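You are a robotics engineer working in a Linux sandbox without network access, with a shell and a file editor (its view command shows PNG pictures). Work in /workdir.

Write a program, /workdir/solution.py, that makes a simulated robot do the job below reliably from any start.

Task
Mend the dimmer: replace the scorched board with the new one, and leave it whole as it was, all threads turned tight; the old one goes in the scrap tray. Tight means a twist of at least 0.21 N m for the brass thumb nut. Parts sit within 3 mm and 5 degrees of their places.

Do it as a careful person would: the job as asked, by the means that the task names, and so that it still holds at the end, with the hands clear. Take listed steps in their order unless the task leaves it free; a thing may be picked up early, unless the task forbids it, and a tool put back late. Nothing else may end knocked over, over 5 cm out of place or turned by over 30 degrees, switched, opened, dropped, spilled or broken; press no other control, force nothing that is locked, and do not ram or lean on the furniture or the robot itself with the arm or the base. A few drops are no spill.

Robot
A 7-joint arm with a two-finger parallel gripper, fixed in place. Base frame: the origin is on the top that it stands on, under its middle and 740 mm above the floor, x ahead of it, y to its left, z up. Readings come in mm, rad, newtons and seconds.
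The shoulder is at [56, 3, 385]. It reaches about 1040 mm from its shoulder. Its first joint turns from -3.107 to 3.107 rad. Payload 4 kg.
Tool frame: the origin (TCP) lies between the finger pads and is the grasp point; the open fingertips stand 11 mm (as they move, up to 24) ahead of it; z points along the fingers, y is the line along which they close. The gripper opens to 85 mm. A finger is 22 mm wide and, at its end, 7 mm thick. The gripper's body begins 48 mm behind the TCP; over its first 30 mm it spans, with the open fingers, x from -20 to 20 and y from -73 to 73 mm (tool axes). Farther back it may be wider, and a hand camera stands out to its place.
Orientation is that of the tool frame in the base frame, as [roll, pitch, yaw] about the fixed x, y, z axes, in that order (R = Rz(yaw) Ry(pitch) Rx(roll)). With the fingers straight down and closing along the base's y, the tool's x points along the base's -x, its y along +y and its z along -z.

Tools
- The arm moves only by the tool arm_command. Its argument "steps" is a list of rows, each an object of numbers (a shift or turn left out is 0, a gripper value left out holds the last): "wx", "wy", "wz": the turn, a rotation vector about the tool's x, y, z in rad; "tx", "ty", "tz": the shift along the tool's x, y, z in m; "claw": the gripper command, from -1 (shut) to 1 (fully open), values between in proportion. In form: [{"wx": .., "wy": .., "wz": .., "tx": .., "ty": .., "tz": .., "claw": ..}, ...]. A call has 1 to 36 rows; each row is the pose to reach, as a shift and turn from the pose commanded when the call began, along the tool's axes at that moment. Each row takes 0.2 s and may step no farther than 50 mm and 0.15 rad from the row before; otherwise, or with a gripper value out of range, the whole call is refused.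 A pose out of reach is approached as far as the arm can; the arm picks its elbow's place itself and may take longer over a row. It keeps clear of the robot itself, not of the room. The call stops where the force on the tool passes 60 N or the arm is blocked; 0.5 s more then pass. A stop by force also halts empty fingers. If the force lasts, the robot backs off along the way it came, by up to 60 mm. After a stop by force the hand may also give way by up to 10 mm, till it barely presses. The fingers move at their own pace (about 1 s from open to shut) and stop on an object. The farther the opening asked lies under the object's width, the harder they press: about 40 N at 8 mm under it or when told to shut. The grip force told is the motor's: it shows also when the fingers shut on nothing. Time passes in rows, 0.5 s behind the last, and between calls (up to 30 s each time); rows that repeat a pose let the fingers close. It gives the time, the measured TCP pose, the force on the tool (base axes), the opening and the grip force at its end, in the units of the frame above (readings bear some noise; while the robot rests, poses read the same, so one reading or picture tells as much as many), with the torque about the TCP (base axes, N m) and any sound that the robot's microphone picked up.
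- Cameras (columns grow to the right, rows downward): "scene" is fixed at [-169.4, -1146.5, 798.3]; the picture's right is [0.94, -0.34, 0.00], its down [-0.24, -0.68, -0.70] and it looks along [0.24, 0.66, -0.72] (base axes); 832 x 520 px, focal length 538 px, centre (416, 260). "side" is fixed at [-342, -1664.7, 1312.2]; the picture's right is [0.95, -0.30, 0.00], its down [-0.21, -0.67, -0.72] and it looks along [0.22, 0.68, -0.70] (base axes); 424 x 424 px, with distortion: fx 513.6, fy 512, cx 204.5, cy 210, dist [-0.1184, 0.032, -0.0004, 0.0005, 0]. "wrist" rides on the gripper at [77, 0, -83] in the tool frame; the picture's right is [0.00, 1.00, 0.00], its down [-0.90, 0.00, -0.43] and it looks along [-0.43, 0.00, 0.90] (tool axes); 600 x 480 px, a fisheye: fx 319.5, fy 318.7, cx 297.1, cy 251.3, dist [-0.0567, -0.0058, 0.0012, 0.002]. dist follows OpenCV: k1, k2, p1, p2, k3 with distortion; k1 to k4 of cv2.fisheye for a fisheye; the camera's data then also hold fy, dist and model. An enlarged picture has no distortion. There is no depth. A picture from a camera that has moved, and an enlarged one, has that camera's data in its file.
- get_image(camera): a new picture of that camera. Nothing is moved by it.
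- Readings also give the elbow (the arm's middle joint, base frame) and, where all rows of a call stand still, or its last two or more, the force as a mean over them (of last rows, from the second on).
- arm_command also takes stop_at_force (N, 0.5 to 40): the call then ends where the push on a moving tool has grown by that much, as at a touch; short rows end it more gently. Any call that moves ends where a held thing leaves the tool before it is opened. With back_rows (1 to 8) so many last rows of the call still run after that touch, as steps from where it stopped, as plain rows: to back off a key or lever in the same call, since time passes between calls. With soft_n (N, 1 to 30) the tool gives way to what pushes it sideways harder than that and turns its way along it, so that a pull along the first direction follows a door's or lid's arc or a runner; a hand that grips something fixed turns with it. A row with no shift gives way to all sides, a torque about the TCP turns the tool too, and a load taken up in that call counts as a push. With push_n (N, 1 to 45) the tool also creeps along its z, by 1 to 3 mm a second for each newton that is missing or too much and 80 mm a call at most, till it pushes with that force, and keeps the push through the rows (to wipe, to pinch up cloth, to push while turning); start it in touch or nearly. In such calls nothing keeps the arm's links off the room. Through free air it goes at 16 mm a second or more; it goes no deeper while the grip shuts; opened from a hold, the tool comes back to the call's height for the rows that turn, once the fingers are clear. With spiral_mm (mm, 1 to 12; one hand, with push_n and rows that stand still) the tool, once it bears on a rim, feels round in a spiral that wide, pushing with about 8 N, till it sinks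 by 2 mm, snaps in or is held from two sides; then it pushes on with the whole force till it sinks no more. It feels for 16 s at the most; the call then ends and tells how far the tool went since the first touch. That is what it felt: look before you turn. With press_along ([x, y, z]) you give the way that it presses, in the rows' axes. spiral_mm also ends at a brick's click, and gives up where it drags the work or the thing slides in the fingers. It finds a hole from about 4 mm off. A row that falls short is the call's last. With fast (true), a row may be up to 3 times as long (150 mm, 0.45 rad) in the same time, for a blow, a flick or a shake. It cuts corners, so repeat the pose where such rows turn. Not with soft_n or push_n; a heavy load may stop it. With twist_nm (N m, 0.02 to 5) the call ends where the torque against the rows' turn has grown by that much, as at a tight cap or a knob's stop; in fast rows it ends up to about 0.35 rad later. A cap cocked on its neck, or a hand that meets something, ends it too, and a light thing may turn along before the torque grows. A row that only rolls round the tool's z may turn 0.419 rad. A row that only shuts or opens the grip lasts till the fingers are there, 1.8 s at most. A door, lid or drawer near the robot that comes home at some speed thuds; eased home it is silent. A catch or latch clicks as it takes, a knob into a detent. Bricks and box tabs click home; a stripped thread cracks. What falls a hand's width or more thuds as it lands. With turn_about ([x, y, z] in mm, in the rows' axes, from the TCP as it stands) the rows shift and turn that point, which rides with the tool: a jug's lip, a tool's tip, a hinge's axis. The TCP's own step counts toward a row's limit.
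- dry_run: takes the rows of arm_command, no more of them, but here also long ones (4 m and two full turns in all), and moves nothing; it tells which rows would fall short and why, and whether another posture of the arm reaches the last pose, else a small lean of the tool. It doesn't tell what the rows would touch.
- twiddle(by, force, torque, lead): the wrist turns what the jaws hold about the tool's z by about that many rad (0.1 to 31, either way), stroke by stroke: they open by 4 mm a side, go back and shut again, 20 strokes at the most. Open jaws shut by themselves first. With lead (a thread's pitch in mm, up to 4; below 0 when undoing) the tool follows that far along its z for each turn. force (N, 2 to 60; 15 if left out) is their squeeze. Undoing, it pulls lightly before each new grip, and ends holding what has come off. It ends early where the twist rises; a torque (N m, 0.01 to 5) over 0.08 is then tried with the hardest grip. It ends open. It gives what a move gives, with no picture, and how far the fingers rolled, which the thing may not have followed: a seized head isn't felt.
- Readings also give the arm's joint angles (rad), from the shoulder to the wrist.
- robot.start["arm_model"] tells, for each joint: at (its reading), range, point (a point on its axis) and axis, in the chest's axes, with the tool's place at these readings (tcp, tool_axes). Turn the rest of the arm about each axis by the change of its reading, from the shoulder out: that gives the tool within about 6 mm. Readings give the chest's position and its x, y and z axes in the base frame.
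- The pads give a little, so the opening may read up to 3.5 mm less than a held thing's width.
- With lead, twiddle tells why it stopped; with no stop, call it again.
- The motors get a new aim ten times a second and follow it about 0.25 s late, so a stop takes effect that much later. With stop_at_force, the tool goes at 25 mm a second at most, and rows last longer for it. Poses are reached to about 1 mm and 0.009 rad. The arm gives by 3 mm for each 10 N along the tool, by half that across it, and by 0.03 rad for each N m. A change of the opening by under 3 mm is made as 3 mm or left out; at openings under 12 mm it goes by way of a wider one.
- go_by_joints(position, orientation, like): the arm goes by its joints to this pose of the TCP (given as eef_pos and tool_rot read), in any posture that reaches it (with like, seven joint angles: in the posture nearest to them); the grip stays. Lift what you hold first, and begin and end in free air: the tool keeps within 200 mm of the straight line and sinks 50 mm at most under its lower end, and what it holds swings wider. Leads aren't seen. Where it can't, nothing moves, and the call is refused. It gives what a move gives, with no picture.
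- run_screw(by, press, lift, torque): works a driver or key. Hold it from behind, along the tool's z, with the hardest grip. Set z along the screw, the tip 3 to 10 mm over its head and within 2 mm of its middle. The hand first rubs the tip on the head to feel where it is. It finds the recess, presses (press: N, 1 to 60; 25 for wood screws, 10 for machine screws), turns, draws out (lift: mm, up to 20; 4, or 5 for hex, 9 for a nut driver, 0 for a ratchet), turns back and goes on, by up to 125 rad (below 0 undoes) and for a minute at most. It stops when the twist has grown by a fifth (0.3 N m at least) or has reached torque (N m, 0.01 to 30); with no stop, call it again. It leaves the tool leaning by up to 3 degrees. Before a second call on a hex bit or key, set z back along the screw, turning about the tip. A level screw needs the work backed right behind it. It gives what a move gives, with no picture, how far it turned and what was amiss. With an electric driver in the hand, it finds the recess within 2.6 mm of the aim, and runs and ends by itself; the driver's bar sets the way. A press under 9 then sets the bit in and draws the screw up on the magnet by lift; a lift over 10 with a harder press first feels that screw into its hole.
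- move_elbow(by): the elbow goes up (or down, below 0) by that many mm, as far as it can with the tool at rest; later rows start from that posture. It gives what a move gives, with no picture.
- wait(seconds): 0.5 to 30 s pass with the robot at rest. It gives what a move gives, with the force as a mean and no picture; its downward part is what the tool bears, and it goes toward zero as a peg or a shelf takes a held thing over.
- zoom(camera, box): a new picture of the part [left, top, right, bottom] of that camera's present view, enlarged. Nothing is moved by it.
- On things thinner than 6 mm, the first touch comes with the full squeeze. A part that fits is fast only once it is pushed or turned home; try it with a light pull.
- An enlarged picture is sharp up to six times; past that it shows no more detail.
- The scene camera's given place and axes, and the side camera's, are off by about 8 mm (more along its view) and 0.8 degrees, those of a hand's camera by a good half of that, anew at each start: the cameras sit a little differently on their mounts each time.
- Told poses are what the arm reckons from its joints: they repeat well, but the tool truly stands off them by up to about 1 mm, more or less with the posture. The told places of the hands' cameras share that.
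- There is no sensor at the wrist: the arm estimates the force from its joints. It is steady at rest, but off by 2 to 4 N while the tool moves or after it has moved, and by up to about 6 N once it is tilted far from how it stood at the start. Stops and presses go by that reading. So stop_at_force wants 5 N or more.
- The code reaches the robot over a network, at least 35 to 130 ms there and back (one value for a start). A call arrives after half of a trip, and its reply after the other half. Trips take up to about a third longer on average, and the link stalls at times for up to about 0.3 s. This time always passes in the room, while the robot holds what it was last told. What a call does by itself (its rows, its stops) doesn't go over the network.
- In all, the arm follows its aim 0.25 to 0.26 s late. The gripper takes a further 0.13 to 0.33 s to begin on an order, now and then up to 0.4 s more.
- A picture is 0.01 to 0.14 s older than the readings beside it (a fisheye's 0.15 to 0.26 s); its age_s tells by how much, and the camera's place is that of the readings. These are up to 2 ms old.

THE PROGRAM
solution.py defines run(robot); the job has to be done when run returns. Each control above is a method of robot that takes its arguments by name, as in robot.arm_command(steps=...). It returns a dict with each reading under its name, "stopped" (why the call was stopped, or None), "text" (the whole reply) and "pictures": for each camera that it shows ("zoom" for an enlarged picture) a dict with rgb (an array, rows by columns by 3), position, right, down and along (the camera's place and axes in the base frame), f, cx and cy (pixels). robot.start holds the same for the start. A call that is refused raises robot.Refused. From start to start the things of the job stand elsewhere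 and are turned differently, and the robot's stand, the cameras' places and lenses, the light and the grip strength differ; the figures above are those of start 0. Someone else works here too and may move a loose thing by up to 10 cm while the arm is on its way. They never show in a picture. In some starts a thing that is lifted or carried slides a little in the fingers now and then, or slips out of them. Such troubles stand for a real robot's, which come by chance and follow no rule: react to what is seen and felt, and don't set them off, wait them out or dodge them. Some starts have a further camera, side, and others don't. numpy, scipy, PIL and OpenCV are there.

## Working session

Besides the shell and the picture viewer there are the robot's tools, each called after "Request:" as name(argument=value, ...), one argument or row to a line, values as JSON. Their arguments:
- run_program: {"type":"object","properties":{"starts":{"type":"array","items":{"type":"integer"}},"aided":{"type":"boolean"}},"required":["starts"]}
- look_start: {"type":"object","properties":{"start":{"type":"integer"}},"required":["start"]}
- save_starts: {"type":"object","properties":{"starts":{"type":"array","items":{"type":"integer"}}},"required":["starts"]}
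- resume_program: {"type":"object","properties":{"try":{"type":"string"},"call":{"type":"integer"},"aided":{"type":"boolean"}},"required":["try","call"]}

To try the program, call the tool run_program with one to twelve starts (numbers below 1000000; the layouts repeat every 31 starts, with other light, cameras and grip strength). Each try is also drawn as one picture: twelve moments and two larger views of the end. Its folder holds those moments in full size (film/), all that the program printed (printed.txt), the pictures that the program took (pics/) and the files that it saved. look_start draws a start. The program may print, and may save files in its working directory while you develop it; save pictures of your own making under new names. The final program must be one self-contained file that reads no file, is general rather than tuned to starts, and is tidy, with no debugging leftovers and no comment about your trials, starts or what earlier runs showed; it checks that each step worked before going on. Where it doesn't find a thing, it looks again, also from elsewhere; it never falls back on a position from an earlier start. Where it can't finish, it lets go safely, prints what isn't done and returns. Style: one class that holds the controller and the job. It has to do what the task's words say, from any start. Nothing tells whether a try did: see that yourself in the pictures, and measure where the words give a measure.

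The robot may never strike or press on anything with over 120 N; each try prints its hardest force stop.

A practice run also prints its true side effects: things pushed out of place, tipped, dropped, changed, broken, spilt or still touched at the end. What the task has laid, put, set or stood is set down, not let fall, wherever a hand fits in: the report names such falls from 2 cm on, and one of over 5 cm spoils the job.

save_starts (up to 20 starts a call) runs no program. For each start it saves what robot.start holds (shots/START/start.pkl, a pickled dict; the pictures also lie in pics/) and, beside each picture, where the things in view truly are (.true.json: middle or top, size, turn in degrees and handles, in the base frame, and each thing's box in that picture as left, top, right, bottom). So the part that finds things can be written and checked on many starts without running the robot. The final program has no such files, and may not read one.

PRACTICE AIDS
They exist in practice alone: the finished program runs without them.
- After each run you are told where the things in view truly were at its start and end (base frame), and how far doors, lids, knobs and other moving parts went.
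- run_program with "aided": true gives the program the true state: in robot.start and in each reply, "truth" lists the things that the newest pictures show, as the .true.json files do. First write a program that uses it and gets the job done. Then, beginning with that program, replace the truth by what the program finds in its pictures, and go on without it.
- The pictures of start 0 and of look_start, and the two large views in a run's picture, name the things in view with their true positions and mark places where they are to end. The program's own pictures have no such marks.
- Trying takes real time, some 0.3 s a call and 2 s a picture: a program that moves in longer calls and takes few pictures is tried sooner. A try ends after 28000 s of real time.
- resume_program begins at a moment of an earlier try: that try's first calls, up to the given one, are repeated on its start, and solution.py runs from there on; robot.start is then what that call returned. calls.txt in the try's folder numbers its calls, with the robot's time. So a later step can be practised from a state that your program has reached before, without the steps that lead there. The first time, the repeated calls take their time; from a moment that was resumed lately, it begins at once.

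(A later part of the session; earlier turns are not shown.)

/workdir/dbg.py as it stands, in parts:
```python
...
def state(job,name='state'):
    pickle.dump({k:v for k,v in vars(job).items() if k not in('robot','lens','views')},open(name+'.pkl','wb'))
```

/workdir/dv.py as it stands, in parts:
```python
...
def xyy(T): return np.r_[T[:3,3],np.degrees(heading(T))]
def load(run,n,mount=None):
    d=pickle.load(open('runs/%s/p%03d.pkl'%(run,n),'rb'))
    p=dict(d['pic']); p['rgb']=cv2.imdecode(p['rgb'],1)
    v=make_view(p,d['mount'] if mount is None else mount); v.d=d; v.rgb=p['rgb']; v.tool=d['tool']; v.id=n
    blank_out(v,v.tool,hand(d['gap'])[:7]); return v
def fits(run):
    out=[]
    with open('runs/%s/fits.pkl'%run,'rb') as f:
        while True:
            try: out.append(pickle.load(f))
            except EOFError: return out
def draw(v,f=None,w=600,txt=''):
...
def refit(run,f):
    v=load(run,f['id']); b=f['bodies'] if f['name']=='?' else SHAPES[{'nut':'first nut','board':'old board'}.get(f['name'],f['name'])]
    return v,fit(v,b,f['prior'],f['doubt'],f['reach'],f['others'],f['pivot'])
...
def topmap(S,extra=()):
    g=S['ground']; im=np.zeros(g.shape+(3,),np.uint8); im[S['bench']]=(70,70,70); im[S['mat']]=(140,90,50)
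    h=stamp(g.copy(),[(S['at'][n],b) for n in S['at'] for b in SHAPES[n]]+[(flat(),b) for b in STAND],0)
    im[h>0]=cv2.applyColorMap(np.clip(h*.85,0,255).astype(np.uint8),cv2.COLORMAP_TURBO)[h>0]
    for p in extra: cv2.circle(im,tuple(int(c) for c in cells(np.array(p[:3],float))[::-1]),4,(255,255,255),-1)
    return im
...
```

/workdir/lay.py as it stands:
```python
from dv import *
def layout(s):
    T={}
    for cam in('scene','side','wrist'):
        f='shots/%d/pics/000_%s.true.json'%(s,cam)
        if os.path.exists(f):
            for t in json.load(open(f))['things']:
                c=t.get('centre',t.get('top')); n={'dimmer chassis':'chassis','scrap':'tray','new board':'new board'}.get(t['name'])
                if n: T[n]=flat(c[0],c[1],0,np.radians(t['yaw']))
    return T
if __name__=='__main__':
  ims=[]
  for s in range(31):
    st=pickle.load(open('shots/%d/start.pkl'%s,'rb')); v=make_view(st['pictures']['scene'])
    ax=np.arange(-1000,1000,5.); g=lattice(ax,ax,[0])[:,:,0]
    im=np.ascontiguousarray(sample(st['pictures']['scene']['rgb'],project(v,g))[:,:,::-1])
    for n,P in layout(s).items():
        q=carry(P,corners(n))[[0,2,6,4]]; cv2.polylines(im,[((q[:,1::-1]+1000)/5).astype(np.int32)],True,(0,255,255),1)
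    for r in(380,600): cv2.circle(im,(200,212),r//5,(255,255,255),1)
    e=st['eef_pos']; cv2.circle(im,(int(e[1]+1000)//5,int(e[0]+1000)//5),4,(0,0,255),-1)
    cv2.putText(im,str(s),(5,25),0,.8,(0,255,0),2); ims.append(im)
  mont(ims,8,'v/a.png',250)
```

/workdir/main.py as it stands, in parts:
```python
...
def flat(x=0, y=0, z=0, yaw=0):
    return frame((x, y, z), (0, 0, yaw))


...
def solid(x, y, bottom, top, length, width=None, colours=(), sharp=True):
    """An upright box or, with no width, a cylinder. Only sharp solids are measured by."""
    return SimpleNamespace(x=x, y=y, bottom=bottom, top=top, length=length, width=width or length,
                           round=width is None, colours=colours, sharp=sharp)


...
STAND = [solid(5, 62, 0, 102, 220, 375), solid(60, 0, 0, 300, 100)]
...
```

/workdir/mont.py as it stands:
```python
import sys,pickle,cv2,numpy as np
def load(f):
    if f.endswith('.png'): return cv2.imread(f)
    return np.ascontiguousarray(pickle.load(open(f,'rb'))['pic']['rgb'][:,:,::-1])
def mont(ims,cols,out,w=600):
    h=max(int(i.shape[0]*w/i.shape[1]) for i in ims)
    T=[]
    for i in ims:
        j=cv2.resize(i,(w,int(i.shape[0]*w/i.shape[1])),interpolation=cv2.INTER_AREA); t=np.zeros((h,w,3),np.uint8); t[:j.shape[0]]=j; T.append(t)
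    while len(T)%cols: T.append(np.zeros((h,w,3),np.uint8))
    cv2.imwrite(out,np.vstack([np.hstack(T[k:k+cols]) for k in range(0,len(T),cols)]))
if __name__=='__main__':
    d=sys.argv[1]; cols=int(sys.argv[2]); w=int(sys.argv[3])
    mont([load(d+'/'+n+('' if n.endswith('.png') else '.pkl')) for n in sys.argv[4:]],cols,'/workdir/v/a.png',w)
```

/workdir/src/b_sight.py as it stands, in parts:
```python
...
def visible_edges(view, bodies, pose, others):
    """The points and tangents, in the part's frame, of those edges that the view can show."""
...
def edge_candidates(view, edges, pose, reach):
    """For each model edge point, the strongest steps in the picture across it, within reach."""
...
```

Request:
run_program(
  starts=[0,1,2,3,5,7,9,13,22,23,25,29],
  aided=true,
)

```text
start 0: the program ran to its end; ended at 99 s after 60 calls; force stops 0; side effects: none; picture: runs/016_start0/film.png
truly, at the start (base frame, mm): dimmer chassis middle [43.0, -326.0, 57.0], turned -61.0 degrees; new board middle [237.0, -263.0, 24.0], turned -89.0 degrees; vented cover middle [43.0, -326.0, 72.0], turned -61.0 degrees; brass thumb nut middle [-3.0, -244.0, 103.0], turned -61.0 degrees; brass thumb nut middle [89.0, -408.0, 103.0], turned -61.0 degrees; scrap top [160.0, -775.0, 4.0], turned -101.0 degrees
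truly, at the end (base frame, mm): dimmer chassis middle [43.0, -326.0, 57.0], turned -61.0 degrees; new board middle [237.0, -263.0, 24.0], turned -89.0 degrees; vented cover middle [43.0, -326.0, 72.0], turned -61.0 degrees; brass thumb nut middle [-3.0, -244.0, 103.0], turned -61.0 degrees; brass thumb nut middle [89.0, -408.0, 103.0], turned -61.0 degrees; scrap top [160.0, -775.0, 4.0], turned -101.0 degrees; scrap tray middle [160.0, -775.0, 13.0], turned -101.0 degrees; leaflet middle [404.0, -512.0, 133.0], turned -84.0 degrees; masking tape middle [456.0, -845.0, 13.0], turned -90.0 degrees

start 1: the program ran to its end; ended at 89 s after 56 calls; force stops 0; side effects: none; picture: runs/016_start1/film.png
truly, at the start (base frame, mm): dimmer chassis middle [406.0, -481.0, 57.0], turned 146.0 degrees; new board middle [168.0, -467.0, 24.0], turned -14.0 degrees; vented cover middle [406.0, -481.0, 72.0], turned 146.0 degrees; brass thumb nut middle [484.0, -533.0, 103.0], turned 146.0 degrees; brass thumb nut middle [328.0, -429.0, 103.0], turned 146.0 degrees; scrap top [14.0, -279.0, 4.0], turned 153.0 degrees; leaflet middle [-63.0, -611.0, 133.0], turned 134.0 degrees; scrap tray middle [14.0, -279.0, 13.0], turned 153.0 degrees; masking tape middle [-284.0, -361.0, 13.0], turned 135.0 degrees
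truly, at the end (base frame, mm): dimmer chassis middle [406.0, -481.0, 57.0], turned 146.0 degrees; new board middle [168.0, -467.0, 24.0], turned -14.0 degrees; vented cover middle [406.0, -481.0, 72.0], turned 146.0 degrees; brass thumb nut middle [484.0, -533.0, 103.0], turned 146.0 degrees; brass thumb nut middle [328.0, -429.0, 103.0], turned 146.0 degrees; scrap top [14.0, -279.0, 4.0], turned 153.0 degrees; scrap tray middle [14.0, -279.0, 13.0], turned 153.0 degrees; leaflet middle [-63.0, -611.0, 133.0], turned 134.0 degrees; masking tape middle [-284.0, -361.0, 13.0], turned 135.0 degrees

start 2: the program ran to its end; ended at 86 s after 55 calls; force stops 0; side effects: none; picture: runs/016_start2/film.png
truly, at the start (base frame, mm): dimmer chassis middle [449.0, 469.0, 57.0], turned -147.0 degrees; new board middle [551.0, 330.0, 24.0], turned -128.0 degrees; vented cover middle [448.0, 469.0, 72.0], turned -147.0 degrees; brass thumb nut middle [527.0, 521.0, 103.0], turned -147.0 degrees; brass thumb nut middle [370.0, 418.0, 103.0], turned -147.0 degrees; scrap top [323.0, 147.0, 4.0], turned 25.0 degrees; leaflet middle [503.0, 29.0, 133.0], turned -132.0 degrees; scrap tray middle [323.0, 147.0, 13.0], turned 25.0 degrees
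truly, at the end (base frame, mm): dimmer chassis middle [449.0, 469.0, 57.0], turned -147.0 degrees; new board middle [551.0, 330.0, 24.0], turned -128.0 degrees; vented cover middle [448.0, 469.0, 72.0], turned -147.0 degrees; brass thumb nut middle [527.0, 521.0, 103.0], turned -147.0 degrees; brass thumb nut middle [370.0, 418.0, 103.0], turned -147.0 degrees; scrap top [323.0, 147.0, 4.0], turned 25.0 degrees; scrap tray middle [323.0, 147.0, 13.0], turned 25.0 degrees; leaflet middle [503.0, 29.0, 133.0], turned -132.0 degrees; masking tape middle [291.0, -213.0, 13.0], turned -135.0 degrees

start 3: the program ran to its end; ended at 91 s after 57 calls; force stops 0; side effects: none; picture: runs/016_start3/film.png
truly, at the start (base frame, mm): dimmer chassis middle [383.0, -17.0, 57.0], turned -9.0 degrees; new board middle [204.0, 160.0, 24.0], turned 14.0 degrees; vented cover middle [383.0, -17.0, 72.0], turned -9.0 degrees; brass thumb nut middle [290.0, -3.0, 103.0], turned -9.0 degrees; brass thumb nut middle [476.0, -31.0, 103.0], turned -9.0 degrees; scrap top [666.0, -35.0, 4.0], turned 4.0 degrees; scrap tray middle [666.0, -35.0, 13.0], turned 4.0 degrees
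truly, at the end (base frame, mm): dimmer chassis middle [383.0, -17.0, 57.0], turned -9.0 degrees; new board middle [204.0, 160.0, 24.0], turned 14.0 degrees; vented cover middle [383.0, -17.0, 72.0], turned -9.0 degrees; brass thumb nut middle [290.0, -3.0, 103.0], turned -9.0 degrees; brass thumb nut middle [476.0, -31.0, 103.0], turned -9.0 degrees; scrap top [666.0, -35.0, 4.0], turned 4.0 degrees; scrap tray middle [666.0, -35.0, 13.0], turned 4.0 degrees; masking tape middle [795.0, 356.0, 13.0], turned 0.0 degrees

start 5: the program ran to its end; ended at 95 s after 62 calls; force stops 0; side effects: none; picture: runs/016_start5/film.png
truly, at the start (base frame, mm): dimmer chassis middle [449.0, 78.0, 57.0], turned -54.0 degrees; new board middle [264.0, 70.0, 24.0], turned -79.0 degrees; vented cover middle [449.0, 78.0, 72.0], turned -54.0 degrees; brass thumb nut middle [394.0, 154.0, 103.0], turned -54.0 degrees; brass thumb nut middle [504.0, 2.0, 103.0], turned -54.0 degrees; scrap top [706.0, 120.0, 4.0], turned 8.0 degrees
truly, at the end (base frame, mm): dimmer chassis middle [449.0, 78.0, 57.0], turned -54.0 degrees; new board middle [264.0, 70.0, 24.0], turned -79.0 degrees; vented cover middle [449.0, 78.0, 72.0], turned -54.0 degrees; brass thumb nut middle [394.0, 154.0, 103.0], turned -54.0 degrees; brass thumb nut middle [504.0, 2.0, 103.0], turned -54.0 degrees; scrap top [706.0, 120.0, 4.0], turned 8.0 degrees; scrap tray middle [706.0, 120.0, 13.0], turned 8.0 degrees; masking tape middle [845.0, 456.0, 13.0], turned 0.0 degrees; leaflet middle [467.0, 442.0, 133.0], turned -3.0 degrees

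start 7: the program ran to its end; ended at 103 s after 59 calls; force stops 0; side effects: none; picture: runs/016_start7/film.png
truly, at the start (base frame, mm): dimmer chassis middle [133.0, -655.0, 57.0], turned 75.0 degrees; new board middle [-41.0, -676.0, 24.0], turned 125.0 degrees; vented cover middle [133.0, -655.0, 72.0], turned 75.0 degrees; brass thumb nut middle [108.0, -746.0, 103.0], turned 75.0 degrees; brass thumb nut middle [157.0, -564.0, 103.0], turned 75.0 degrees; scrap top [92.0, -249.0, 4.0], turned -85.0 degrees; leaflet middle [-244.0, -450.0, 133.0], turned 96.0 degrees; scrap tray middle [92.0, -249.0, 13.0], turned -85.0 degrees
truly, at the end (base frame, mm): dimmer chassis middle [133.0, -655.0, 57.0], turned 75.0 degrees; new board middle [-41.0, -676.0, 24.0], turned 125.0 degrees; vented cover middle [133.0, -655.0, 72.0], turned 75.0 degrees; brass thumb nut middle [108.0, -746.0, 103.0], turned 75.0 degrees; brass thumb nut middle [157.0, -564.0, 103.0], turned 75.0 degrees; scrap top [92.0, -249.0, 4.0], turned -85.0 degrees; scrap tray middle [92.0, -249.0, 13.0], turned -85.0 degrees; leaflet middle [-244.0, -450.0, 133.0], turned 96.0 degrees

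start 9: the program ran to its end; ended at 95 s after 58 calls; force stops 0; side effects: none; picture: runs/016_start9/film.png
truly, at the start (base frame, mm): dimmer chassis middle [495.0, 111.0, 57.0], turned -30.0 degrees; new board middle [261.0, 239.0, 24.0], turned 22.0 degrees; vented cover middle [495.0, 111.0, 72.0], turned -30.0 degrees; brass thumb nut middle [413.0, 158.0, 103.0], turned -30.0 degrees; brass thumb nut middle [576.0, 64.0, 103.0], turned -30.0 degrees; scrap top [807.0, 135.0, 4.0], turned -27.0 degrees; leaflet middle [592.0, 379.0, 133.0], turned -4.0 degrees; scrap tray middle [807.0, 135.0, 13.0], turned -27.0 degrees
truly, at the end (base frame, mm): dimmer chassis middle [495.0, 111.0, 57.0], turned -30.0 degrees; new board middle [261.0, 239.0, 24.0], turned 22.0 degrees; vented cover middle [495.0, 111.0, 72.0], turned -30.0 degrees; brass thumb nut middle [413.0, 158.0, 103.0], turned -30.0 degrees; brass thumb nut middle [576.0, 64.0, 103.0], turned -30.0 degrees; scrap top [807.0, 135.0, 4.0], turned -27.0 degrees; scrap tray middle [807.0, 135.0, 13.0], turned -27.0 degrees; leaflet middle [592.0, 379.0, 133.0], turned -4.0 degrees; masking tape middle [895.0, 456.0, 13.0], turned 0.0 degrees

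start 13: the program ran to its end; ended at 106 s after 69 calls; force stops 0; side effects: none; picture: runs/016_start13/film.png
truly, at the start (base frame, mm): dimmer chassis middle [482.0, 189.0, 57.0], turned -4.0 degrees; new board middle [188.0, 246.0, 24.0], turned -9.0 degrees; vented cover middle [482.0, 189.0, 72.0], turned -4.0 degrees; brass thumb nut middle [388.0, 195.0, 103.0], turned -4.0 degrees; brass thumb nut middle [576.0, 183.0, 103.0], turned -4.0 degrees; scrap top [779.0, 129.0, 4.0], turned -30.0 degrees; leaflet middle [535.0, 432.0, 133.0], turned -14.0 degrees; parts bin middle [35.0, 456.0, 63.0], turned 3.0 degrees
truly, at the end (base frame, mm): dimmer chassis middle [482.0, 189.0, 57.0], turned -4.0 degrees; new board middle [188.0, 246.0, 24.0], turned -9.0 degrees; vented cover middle [482.0, 189.0, 72.0], turned -4.0 degrees; brass thumb nut middle [388.0, 195.0, 103.0], turned -4.0 degrees; brass thumb nut middle [576.0, 183.0, 103.0], turned -4.0 degrees; scrap top [779.0, 129.0, 4.0], turned -30.0 degrees; scrap tray middle [779.0, 129.0, 13.0], turned -30.0 degrees; leaflet middle [535.0, 432.0, 133.0], turned -14.0 degrees; masking tape middle [895.0, 456.0, 13.0], turned 0.0 degrees

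start 22: the program ran to its end; ended at 93 s after 60 calls; force stops 0; side effects: none; picture: runs/016_start22/film.png
truly, at the start (base frame, mm): dimmer chassis middle [407.0, 109.0, 57.0], turned -8.0 degrees; new board middle [139.0, 131.0, 24.0], turned -89.0 degrees; vented cover middle [407.0, 109.0, 72.0], turned -8.0 degrees; brass thumb nut middle [314.0, 122.0, 103.0], turned -8.0 degrees; brass thumb nut middle [501.0, 96.0, 103.0], turned -8.0 degrees; scrap top [707.0, 129.0, 4.0], turned -30.0 degrees; leaflet middle [422.0, 445.0, 133.0], turned 4.0 degrees; scrap tray middle [707.0, 129.0, 13.0], turned -30.0 degrees
truly, at the end (base frame, mm): dimmer chassis middle [407.0, 109.0, 57.0], turned -8.0 degrees; new board middle [139.0, 131.0, 24.0], turned -89.0 degrees; vented cover middle [407.0, 109.0, 72.0], turned -8.0 degrees; brass thumb nut middle [314.0, 122.0, 103.0], turned -8.0 degrees; brass thumb nut middle [501.0, 96.0, 103.0], turned -8.0 degrees; scrap top [707.0, 129.0, 4.0], turned -30.0 degrees; scrap tray middle [707.0, 129.0, 13.0], turned -30.0 degrees; masking tape middle [795.0, 456.0, 13.0], turned 0.0 degrees

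start 23: the program ran to its end; ended at 151 s after 98 calls; force stops 0; side effects: none; picture: runs/016_start23/film.png
truly, at the start (base frame, mm): dimmer chassis middle [411.0, 43.0, 57.0], turned 18.0 degrees; new board middle [171.0, -72.0, 24.0], turned -76.0 degrees; vented cover middle [411.0, 43.0, 72.0], turned 18.0 degrees; brass thumb nut middle [321.0, 14.0, 103.0], turned 18.0 degrees; brass thumb nut middle [500.0, 72.0, 103.0], turned 18.0 degrees; scrap top [754.0, -32.0, 4.0], turned 9.0 degrees; leaflet middle [469.0, 321.0, 133.0], turned 5.0 degrees
truly, at the end (base frame, mm): dimmer chassis middle [411.0, 43.0, 57.0], turned 18.0 degrees; new board middle [171.0, -72.0, 24.0], turned -76.0 degrees; vented cover middle [411.0, 43.0, 72.0], turned 18.0 degrees; brass thumb nut middle [321.0, 14.0, 103.0], turned 18.0 degrees; brass thumb nut middle [500.0, 72.0, 103.0], turned 18.0 degrees; scrap top [754.0, -32.0, 4.0], turned 9.0 degrees; scrap tray middle [754.0, -32.0, 13.0], turned 9.0 degrees; masking tape middle [845.0, 356.0, 13.0], turned 0.0 degrees; leaflet middle [469.0, 321.0, 133.0], turned 5.0 degrees

start 25: the program ran to its end; ended at 83 s after 56 calls; force stops 0; side effects: none; picture: runs/016_start25/film.png
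truly, at the start (base frame, mm): dimmer chassis middle [32.0, -585.0, 57.0], turned 70.0 degrees; new board middle [-148.0, -637.0, 24.0], turned 91.0 degrees; vented cover middle [32.0, -585.0, 72.0], turned 70.0 degrees; brass thumb nut middle [1.0, -673.0, 103.0], turned 70.0 degrees; brass thumb nut middle [64.0, -496.0, 103.0], turned 70.0 degrees; scrap top [1.0, -295.0, 4.0], turned -109.0 degrees; scrap tray middle [1.0, -295.0, 13.0], turned -109.0 degrees; leaflet middle [-316.0, -395.0, 133.0], turned 83.0 degrees
truly, at the end (base frame, mm): dimmer chassis middle [32.0, -585.0, 57.0], turned 70.0 degrees; new board middle [-148.0, -637.0, 24.0], turned 91.0 degrees; vented cover middle [32.0, -585.0, 72.0], turned 70.0 degrees; brass thumb nut middle [1.0, -673.0, 103.0], turned 70.0 degrees; brass thumb nut middle [64.0, -496.0, 103.0], turned 70.0 degrees; scrap top [1.0, -295.0, 4.0], turned -109.0 degrees; scrap tray middle [1.0, -295.0, 13.0], turned -109.0 degrees; leaflet middle [-316.0, -395.0, 133.0], turned 83.0 degrees

start 29: the program ran to its end; ended at 89 s after 57 calls; force stops 0; side effects: none; picture: runs/016_start29/film.png
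truly, at the start (base frame, mm): dimmer chassis middle [381.0, -481.0, 57.0], turned 136.0 degrees; new board middle [292.0, -621.0, 24.0], turned 168.0 degrees; vented cover middle [381.0, -481.0, 72.0], turned 136.0 degrees; brass thumb nut middle [448.0, -547.0, 103.0], turned 136.0 degrees; brass thumb nut middle [314.0, -415.0, 103.0], turned 136.0 degrees; scrap top [93.0, -281.0, 4.0], turned -123.0 degrees; leaflet middle [-54.0, -584.0, 133.0], turned 133.0 degrees; scrap tray middle [93.0, -281.0, 13.0], turned -123.0 degrees
truly, at the end (base frame, mm): dimmer chassis middle [381.0, -481.0, 57.0], turned 136.0 degrees; new board middle [292.0, -621.0, 24.0], turned 168.0 degrees; vented cover middle [381.0, -481.0, 72.0], turned 136.0 degrees; brass thumb nut middle [448.0, -547.0, 103.0], turned 136.0 degrees; brass thumb nut middle [314.0, -415.0, 103.0], turned 136.0 degrees; scrap top [93.0, -281.0, 4.0], turned -123.0 degrees; scrap tray middle [93.0, -281.0, 13.0], turned -123.0 degrees; leaflet middle [-54.0, -584.0, 133.0], turned 133.0 degrees; masking tape middle [-284.0, -361.0, 13.0], turned 135.0 degrees
```

```bash
cd /workdir; python - <<'EOF'
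from dv import *
from lay import layout
ims=[]
for s in [0,1,2,3,5,7,9,13,22,23,25,29]:
    r='016_start%d'%s; S=pickle.load(open('runs/%s/state.pkl'%r,'rb')); L=layout(s)
    log=open('runs/%s/log.txt'%r).read().split('\n')
    sc=[l.split('score ')[1][:4] for l in log if ' search' in l]; q=[l.split(' q ')[1][:4] for l in log if ' fit' in l]
    print(s,*[ (xyy(S['at'][n])-xyy(L[n]))[[0,1,3]].round(1) for n in('chassis','new board','tray')],'sc',*sc,'q',q[0],min(q[1:15]),*q[15:],'mount',S['mount'][:3].round(1),(S['mount'][3:]*1000).round(0))
    for l in log:
        if "['" in l or '!!' in l or 'move_el' in l: print('    ',l[:250])
    ex=[load(r,int(f[-7:-4])).pose[:3,3] for f in sorted(glob.glob('runs/%s/p*.pkl'%r))[:7]]
    im=topmap(S,ex); m=np.argwhere(S['bench']).mean(0).astype(int); m=np.clip(m,330,690); im=np.ascontiguousarray(im[m[0]-330:m[0]+330,m[1]-330:m[1]+330]); cv2.putText(im,str(s),(10,40),0,1.4,(255,255,255),2); ims.append(im)
mont(ims,4,'v/a.png',480)
EOF
```

```text
0 [1.2 0.2 0.3] [1.4 0.  0. ] [  0.9  -0.2 180.3] sc 0.44 0.60 0.65 0.59 0.83 0.58 q 0.85 0.82 0.90 0.80 mount [-0.7  3.2  2.3] [ 3. -1. -5.]
     [  15]   #7 move_el 0 {'by': 120} t 16.0 [296.4, -90.2, 377.5] F [-0.4, -1.8, 0.1] gap 85.2 0.1 q [-1.27 -0.11 -0.8   2.02 -0.08  1.2   0.14] ['out of reach, approached as far as the arm can: row 1']
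     [  98]   #51 move_el 0 {'by': 120} t 84.4 [47.7, -327.5, 230.9] F [-0.9, -0.9, 1.6] gap 85.2 0.1 q [-1.94  0.35 -0.41  2.13  0.21  0.7   1.87] ['out of reach, approached as far as the arm can: row 1']
1 [0.2 0.3 0.3] [-0.6  0.7  0.2] [  -0.3    0.2 -179.6] sc 0.39 0.67 0.62 0.63 0.82 0.59 q 0.94 0.79 0.91 0.78 mount [-4.1  0.8  1.6] [-6. -3.  1.]
     [ 101]   #48 move_el 0 {'by': 120} t 79.0 [407.4, -484.3, 230.8] F [-1.1, 0.5, 1.8] gap 85.2 0.1 q [-1.02  0.84 -0.16  1.17  0.13  1.15  2.01] ['out of reach, approached as far as the arm can: row 1']
2 [0.  0.2 0.3] [ 0.1 -0.4 -0.4] [-0.5  0.5  0.5] sc 0.46 0.72 0.64 0.59 0.84 0.49 q 0.59 0.80 0.86 0.64 mount [-1.8  2.4 -3.6] [ 1. -1.  7.]
     [   3]   #2 move_el 0 {'by': 120} t 2.8 [521.9, 151.4, 321.9] F [0.3, -0.6, 0.3] gap 85.2 0.1 q [ 0.1   0.52 -0.34  1.48  0.18  1.17  2.67] ['out of reach, approached as far as the arm can: row 1']
     [  74]   #44 move_el 0 {'by': 120} t 65.0 [370.5, 446.5, 267.3] F [2.0, 0.7, -0.2] gap 85.2 0.0 q [ 0.76  0.7  -0.37  1.35  0.26  1.14  0.92] ['out of reach, approached as far as the arm can: row 1']
3 [-0.9  0.7  0.3] [-0.8  1.   0.4] [ 0.1  0.8 -0.1] sc 0.44 0.75 0.53 0.63 0.76 0.55 q 0.95 0.86 0.87 0.72 mount [-3.3  2.8  0.2] [ 4. -6. -2.]
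5 [-0.7  0.2 -0.2] [-1.7  0.3  0.3] [-0.7  1.   0.3] sc 0.42 0.61 0.47 0.68 0.51 0.58 0.58 q 0.53 0.87 0.73 0.36 0.62 mount [-1.1  2.6  5.7] [ 8. -6.  7.]
     [  15]   #12 move_el 0 {'by': 120} t 16.6 [118.9, 259.3, 376.2] F [0.8, -0.7, 1.5] gap 85.3 0.0 q [ 0.67 -0.07 -0.62  2.01 -0.04  1.17  0.08] ['out of reach, approached as far as the arm can: row 1']
7 [ 0.2 -0.5 -0.2] [ 0.3 -1.   0.4] [ 0.3 -0.7 -0.1] sc 0.47 0.74 0.62 0.62 0.40 0.59 q 0.57 0.75 0.84 0.73 mount [ 1.6  0.3 -3.7] [-2.  0. -0.]
9 [-0.2 -0.1 -0. ] [-0.4 -0.1  0.1] [ 0.6  0.6 -0.1] sc 0.51 0.73 0.62 0.62 0.60 0.67 q 0.56 0.80 0.89 0.70 mount [ 0.3  1.1 -4.2] [ 5.  1. -3.]
     [   3]   #2 move_el 0 {'by': 120} t 2.7 [522.1, 149.6, 296.1] F [0.1, -1.0, -0.3] gap 85.3 0.1 q [ 0.16  0.53 -0.24  1.53  0.13  1.1   2.72] ['out of reach, approached as far as the arm can: row 1']
13 [ 1.1 -0.9  0.3] [ 1.  -0.6 -0.3] [ 0.9 -1.7  0.4] sc 0.54 0.66 0.56 0.66 0.83 0.49 0.49 0.57 q 0.57 0.84 0.86 0.33 0.31 0.73 mount [ 0.2 -1.7  3.5] [-6.  2. -6.]
     [  65]   #37 move_el 0 {'by': 120} t 54.2 [484.0, 185.9, 230.3] F [-0.2, -0.3, 0.4] gap 85.3 0.1 q [ 0.59  0.56  0.27  1.72 -0.18  0.88 -1.93] ['out of reach, approached as far as the arm can: row 1']
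     [ 100]   #50 move_el 0 {'by': 120} t 78.3 [480.6, 191.8, 230.4] F [-0.7, -1.0, -0.8] gap 85.3 0.0 q [ 0.22  0.58 -0.3   1.71  0.21  0.89  1.91] ['out of reach, approached as far as the arm can: row 1']
     [ 119]   #61 move_el 0 {'by': 120} t 99.5 [757.7, 79.8, 183.0] F [-0.9, -0.4, 1.2] gap 85.3 0.1 q [ 0.15  1.08  0.34  0.84 -0.51  1.19 -1.92] ['out of reach, approached as far as the arm can: row 1']
22 [0.7 0.6 0.2] [ 0.   0.  -0.3] [ 0.5  0.1 -0.1] sc 0.40 0.75 0.49 0.59 0.70 0.58 q 0.93 0.86 0.70 0.74 mount [-2.6  0.5 -5.1] [-5. -1. -9.]
     [  22]   #12 move_el 0 {'by': 120} t 16.1 [118.5, 259.1, 376.0] F [0.3, -0.8, 0.0] gap 85.3 0.1 q [ 0.49 -0.08 -0.78  2.01 -0.06  1.17  0.1 ] ['out of reach, approached as far as the arm can: row 1']
     [  27]   #16 move_el 0 {'by': 120} t 22.1 [275.7, 416.0, 357.7] F [-0.9, 1.0, 0.6] gap 85.3 0.0 q [ 0.85  0.24 -0.29  1.81  0.1   0.79 -0.09] ['out of reach, approached as far as the arm can: row 1']
23 [ 0.5 -0.6 -0. ] [-0.5  0.3 -0.4] [ 0.9 -1.1 -0.2] sc 0.46 0.68 0.38 0.63 0.55 0.49 0.49 0.59 0.49 0.69 0.55 q 1.00 0.82 0.71 0.43 0.47 0.46 0.49 0.72 mount [ 0.7 -0.   0.1] [-1. 11. -2.]
25 [0.9 0.2 0.3] [ 0.9  0.3 -0.3] [  0.    0.4 179.8] sc 0.45 0.74 0.59 0.60 0.86 0.58 q 0.67 0.76 0.86 0.72 mount [-2.9  3.2 -1. ] [-6.  2.  7.]
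29 [ 0.  -0.7 -0.3] [-0.7 -0.1 -0.5] [ -0.1  -1.2 180.3] sc 0.53 0.61 0.54 0.68 0.85 0.61 q 0.81 0.88 0.91 0.72 mount [1.2 1.2 3.2] [-0. -3.  2.]
```

View /workdir/v/a.png

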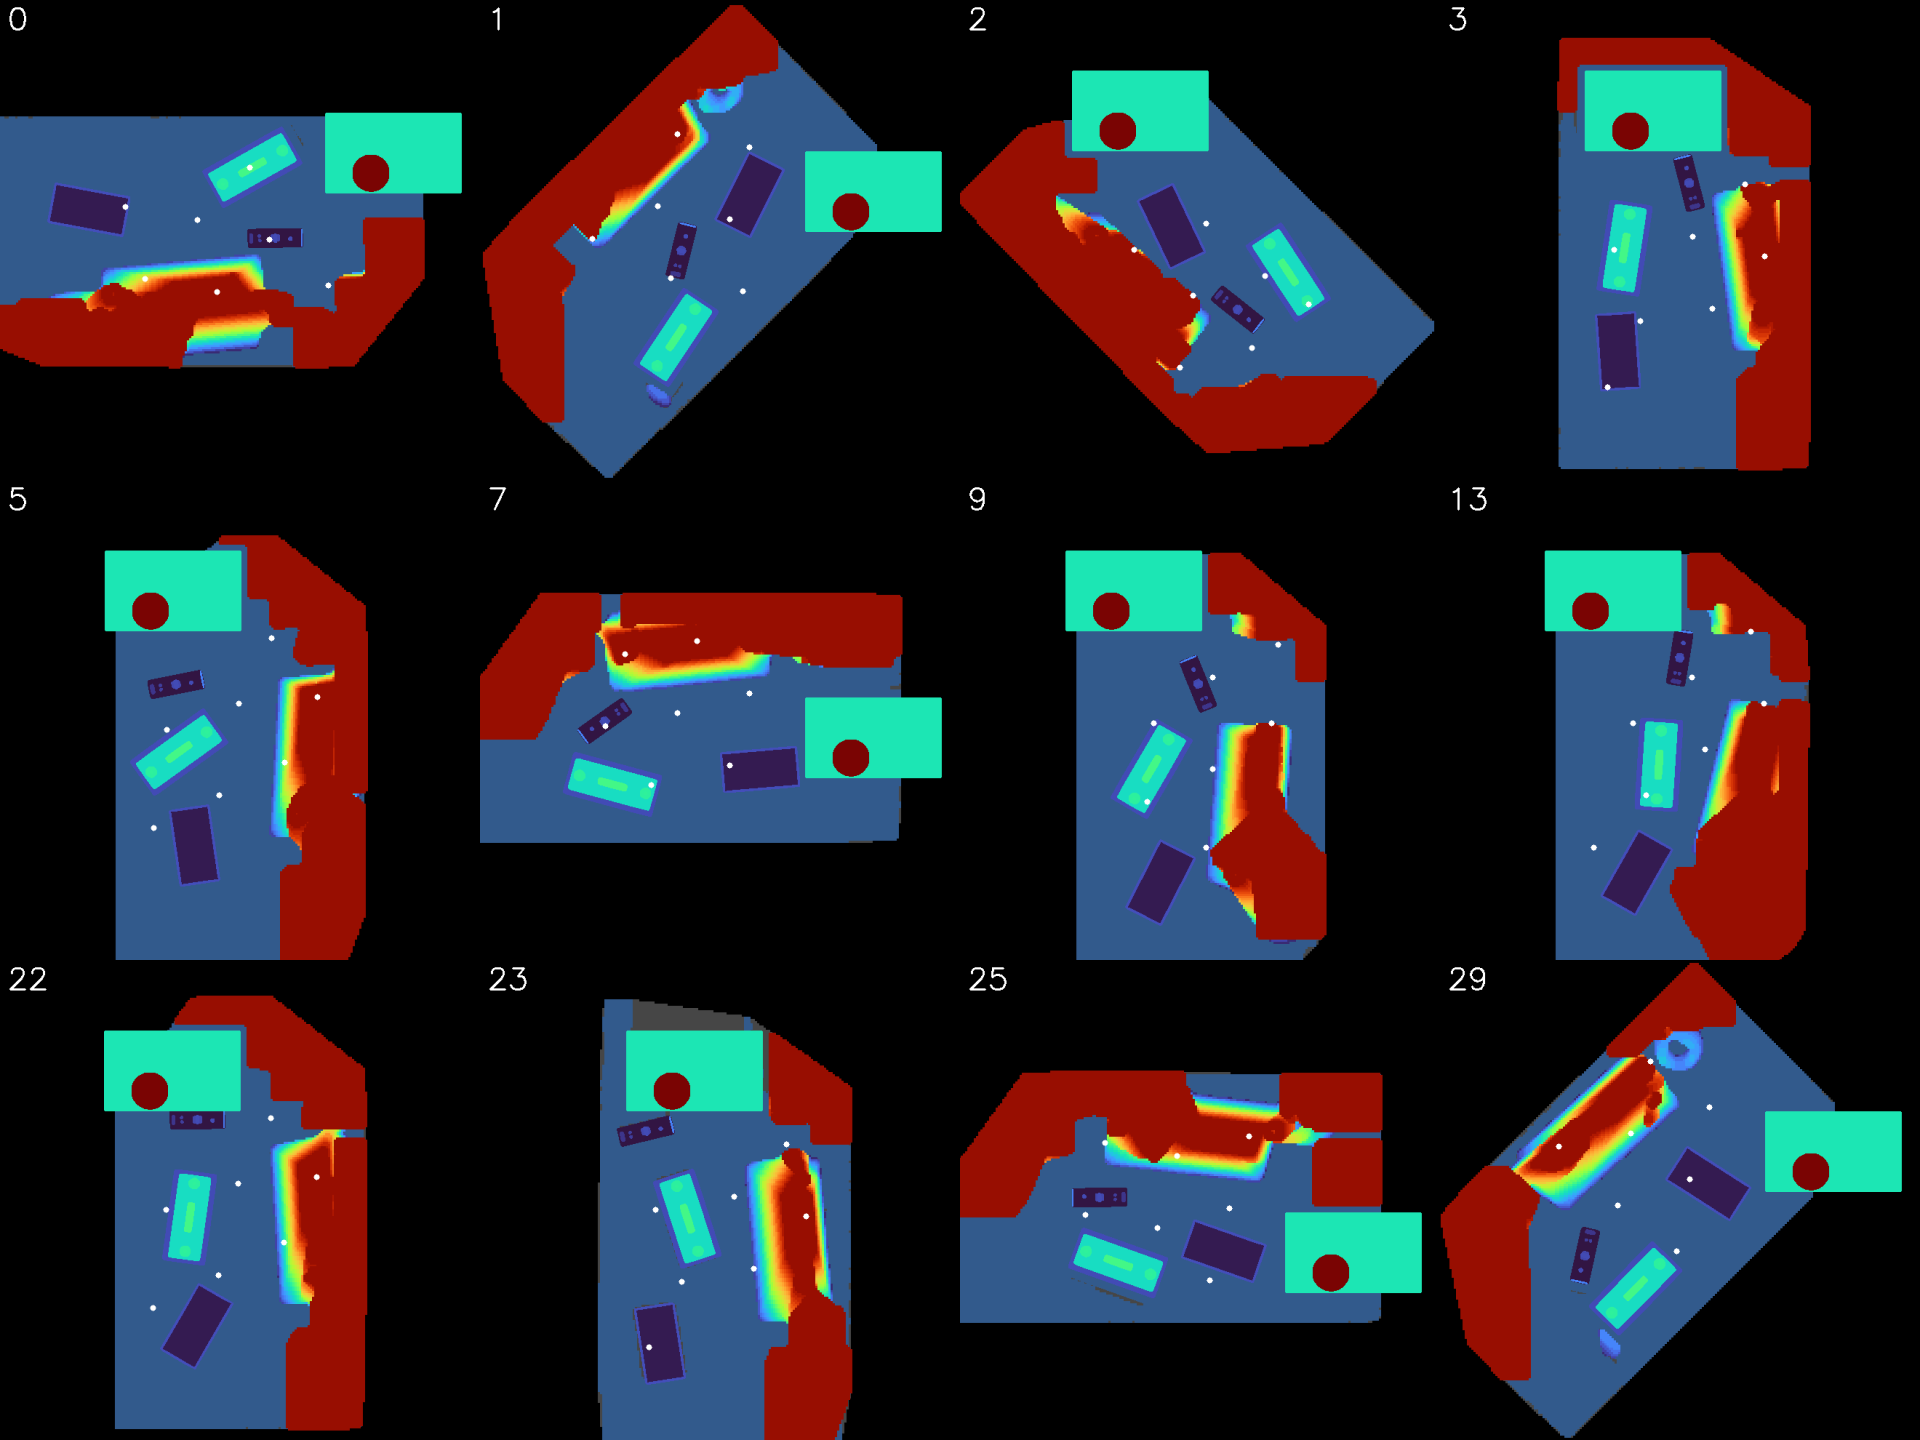

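```bash
cd /workdir; grep -h "fit.* tray" runs/016_start13/log.txt runs/016_start23/log.txt runs/016_start5/log.txt | cut -c1-150; python - <<'EOF'
from dv import *
ims=[]
for r,k in(('016_start13',0),('016_start23',0),('016_start3',0)):
    f=[f for f in fits(r) if f['name']=='tray'][k]; v,g=refit(r,f); ims.append(draw(v,g,640))
for r in('016_start22','016_start23','016_start5'):
    f=[f for f in fits(r) if f['name']=='board'][0]; v=load(r,f['id']-1)
    e=visible_edges(v,STAND[:1],flat(),[]); ims.append(draw(v,SimpleNamespace(pose=flat(),edges=e,found=np.ones(len(e),bool),quality=0),640))
mont(ims,3,'v/a.png',640)
EOF
```

```text
[ 118]  fit p020 tray  q 0.33 n 442 [784.61 135.05  -0.   -30.15] change [ 8.38 -8.05 -0.    0.    0.   -0.15]
[ 123]  fit p022 tray  q 0.31 n 442 [784.58 135.13  -0.   -29.61] change [ 8.33 -7.99 -0.   -0.   -0.    0.39]
[ 129]  fit p024 tray  q 0.73 n 442 [779.92 127.25  -0.   -29.56] change [ 4.82 -5.25 -0.    0.    0.    0.44]
[ 110]  fit p020 tray  q 0.43 n 442 [753.81 -28.42  -0.     9.06] change [ 7.63 -8.57 -0.    0.   -0.    0.06]
[ 115]  fit p022 tray  q 0.47 n 442 [754.16 -29.24  -0.     8.38] change [ 7.84 -9.43 -0.    0.    0.   -0.62]
[ 121]  fit p024 tray  q 0.46 n 442 [754.2  -29.06  -0.     8.2 ] change [ 7.91 -9.26 -0.   -0.    0.   -0.8 ]
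[ 127]  fit p026 tray  q 0.49 n 442 [754.47 -32.04  -0.     8.33] change [ 5.67 -8.53 -0.   -0.    0.    2.33]
[ 161]  fit p035 tray  q 0.72 n 442 [754.85 -33.11   0.     8.82] change [ 3.67  4.52  0.   -0.    0.   -0.18]
[ 110]  fit p020 tray  q 0.36 n 432 [691.15 118.87  -0.     8.26] change [ 3.23 -2.16 -0.   -0.    0.   -0.74]
[ 116]  fit p022 tray  q 0.62 n 388 [705.31 120.97  -0.     8.26] change [-0.23  0.51 -0.   -0.   -0.   -0.74]
```

View /workdir/v/a.png

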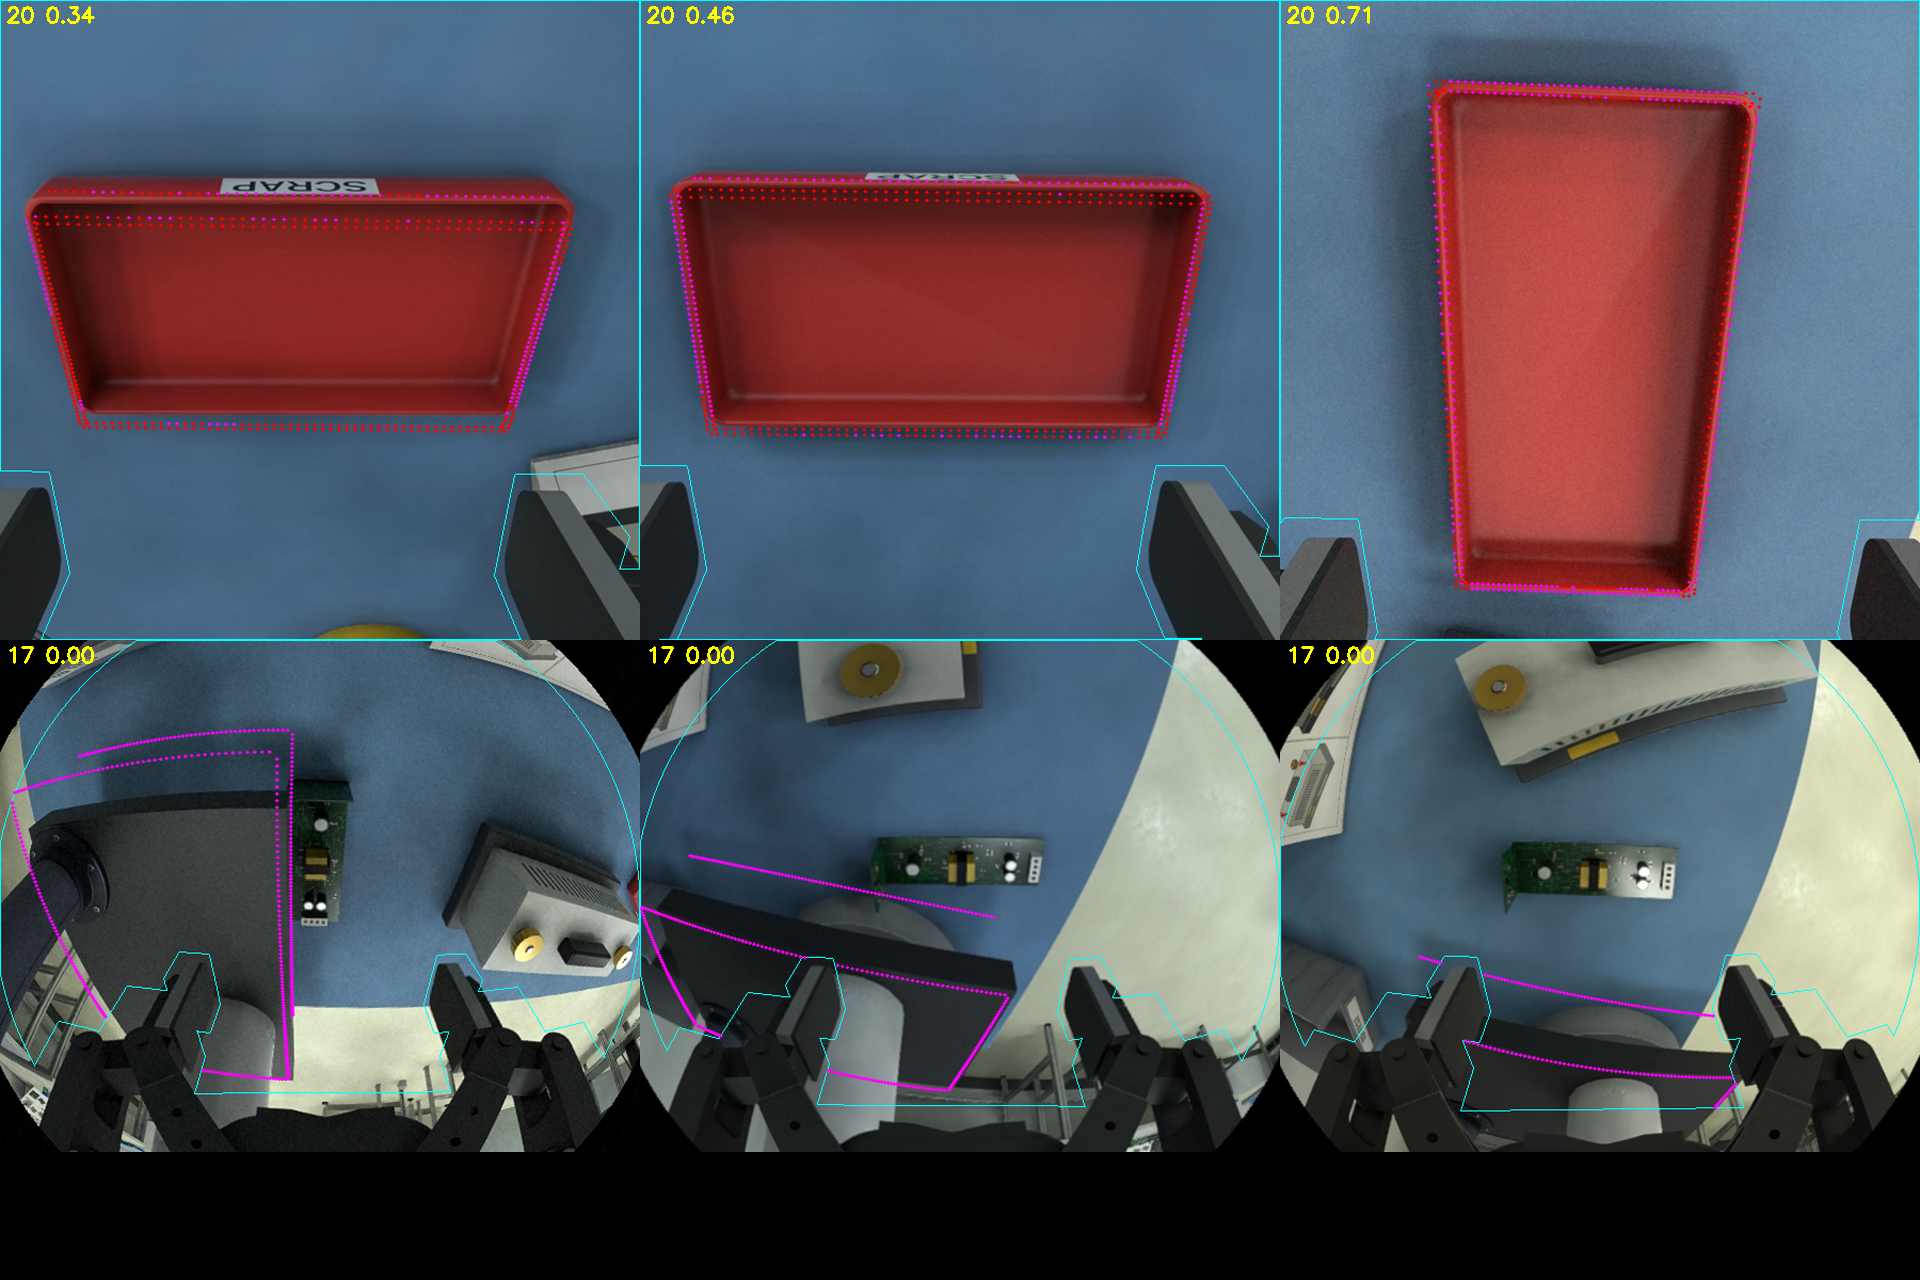

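```bash
cd /workdir; cat dims.py | head -50; python - <<'EOF'
from dv import *
V=[]
for s in (0,3,5,13,22,23,1,29,7):
    r='016_start%d'%s; S=pickle.load(open('runs/%s/state.pkl'%r,'rb'))
    for f in sorted(glob.glob('runs/%s/p*.pkl'%r)):
        v=load(r,int(f[-7:-4]),S['mount'])
        if v.fisheye is not None and norm(v.pose[:2,3])<480: V.append(v)
print(len(V))
def mk(p): return [solid((p[0]+p[1])/2,(p[2]+p[3])/2,p[4],p[5],p[1]-p[0],p[3]-p[2])]
p=np.array([-105,115,-125,205,72,102.])
def score(p):
    t=0
    for v in V:
        b=mk(p); e=visible_edges(v,b,flat(),[(flat(),solid(60,0,102,400,100))])
        if len(e)<5: continue
        px,n,off,st=edge_candidates(v,e,flat(),3)
        t+=(st*np.exp(-.5*(off/1.)**2)).max(1).sum()
    return t
for it,ds in enumerate(([-12,-8,-4,0,4,8,12],[-4,-2,0,2,4],[-2,-1,0,1,2])):
    for k in (3,4,1,5,2):
        sc=[score(p+np.eye(6)[k]*d) for d in ds]; p[k]+=ds[int(np.argmax(sc))]
    print(p,max(sc))
ims=[]
for v in V[::max(1,len(V)//6)][:6]:
    e=visible_edges(v,mk(p)+[solid(0,0,0,0,200)],flat(),[]); ims.append(draw(v,SimpleNamespace(pose=flat(),edges=e,found=np.ones(len(e),bool),quality=0),600))
mont(ims,3,'v/a.png',600)
EOF
```

```text
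from dev import *
import copy
F=('x','y','bottom','top','length','width')
def refine(items,bodies,rounds=((2.0,.8),(1.5,.5),(1.,.3),(.7,.25)),fixed=(),prior=1.5):
    """items: [view,pose,doubt,others]"""
    bodies=copy.deepcopy(bodies); D0=np.array([[getattr(b,k) for k in F] for b in bodies],float)
    for reach,fs in rounds:
        D=np.array([[getattr(b,k) for k in F] for b in bodies],float); obs=[]
        for it in items:
            v,T,doubt,others=it[:4]; O=[]
            for i,b in enumerate(bodies):
                if not b.sharp: continue
                E=visible_edges(v,[b],T,[(T,o) for o in bodies if o is not b]+list(others))
                if len(E)<2: continue
                px,n,off,st=edge_candidates(v,E,T,reach*1.3)
                a=st*np.exp(-.5*(off/reach*1.5)**2); j=a.argmax(1); k=np.arange(len(j)); ok=a[k,j]>.15
                px=px+n*(off[k,j]/(n**2).sum(1))[:,None]
                N=np.c_[(E[:,0]-b.x)/b.length,(E[:,1]-b.y)/b.width,(E[:,2]-b.bottom)/max(b.top-b.bottom,1e-9)]
                if b.top==b.bottom: N[:,2]=1
                O.append(np.c_[np.full(len(E),i),N,px,n,st[k,j]][ok])
            obs.append(np.vstack(O))
        rnd=np.array([b.round for b in bodies]); nb=len(bodies)
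        sig=np.full((nb,6),prior)
        for i,k in fixed: sig[i,F.index(k)]=1e-3
        def res(x):
            d=D+x[:nb*6].reshape(nb,6); d[rnd,5]=d[rnd,4]; out=[((D+x[:nb*6].reshape(nb,6)-D0)/sig).ravel()*.15]
            for m,(it,O) in enumerate(zip(items,obs)):
                c=x[nb*6+6*m:][:6]*it[2]; q=d[O[:,0].astype(int)]
                P=np.c_[q[:,0]+O[:,1]*q[:,4],q[:,1]+O[:,2]*q[:,5],q[:,2]+O[:,3]*(q[:,3]-q[:,2])]
                e=((project(it[0],carry(nudged(it[1],c),P))-O[:,4:6])*O[:,6:8]).sum(1)*O[:,8]
                out+=[np.sign(e)*fs*np.sqrt(np.log1p((e/fs)**2)),x[nb*6+6*m:][:6]*.3]
            return np.concatenate(out)
        r=least_squares(res,np.zeros(nb*6+6*len(items)),x_scale='jac',max_nfev=12)
        d=D+r.x[:nb*6].reshape(nb,6); d[rnd,5]=d[rnd,4]
        for b,q in zip(bodies,d):
            hole=b.top==b.bottom
            for k,val in zip(F,q): setattr(b,k,float(val))
            if hole: b.bottom=b.top
        for m,it in enumerate(items): it[1]=nudged(it[1],r.x[nb*6+6*m:][:6]*it[2])
    print(d,'rms',np.std(r.fun),[sum((O[:,0]==i).sum() for O in obs) for i in range(nb)]); return bodies
if __name__=='__main__':
    MM={'25':[-3.056,3.26,-.837,-.0062,.0028,.0064],'9':[.34,.781,-4.319,.0044,.001,-.0034]}
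    LEVEL=np.array((3,3,.3,1e-3,1e-3,.03)); items=[]
    for s in MM:
        for k in range(3):
            v=load(f'011_start{s}/n{k}',MM[s]); T=fit(v,BOARD,truth(v,'new board')[0],LEVEL).pose; items.append([v,T,LEVEL,[]])
    b=refine(items,BOARD,fixed=[(0,'x'),(0,'y'),(0,'bottom')])
    ims=[]
    for it in items:
        r=fit(it[0],b,it[1],LEVEL); print(xyy(r.pose),r.quality); ims.append(draw(it[0],r,2)[200:1000,200:1000])
42
[-105.  119. -129.  217.   60.   98.] 2145.8447834002272
[-105.  119. -129.  215.   64.  100.] 3335.981856949282
[-105.  120. -130.  216.   65.  101.] 4121.721561365686
```

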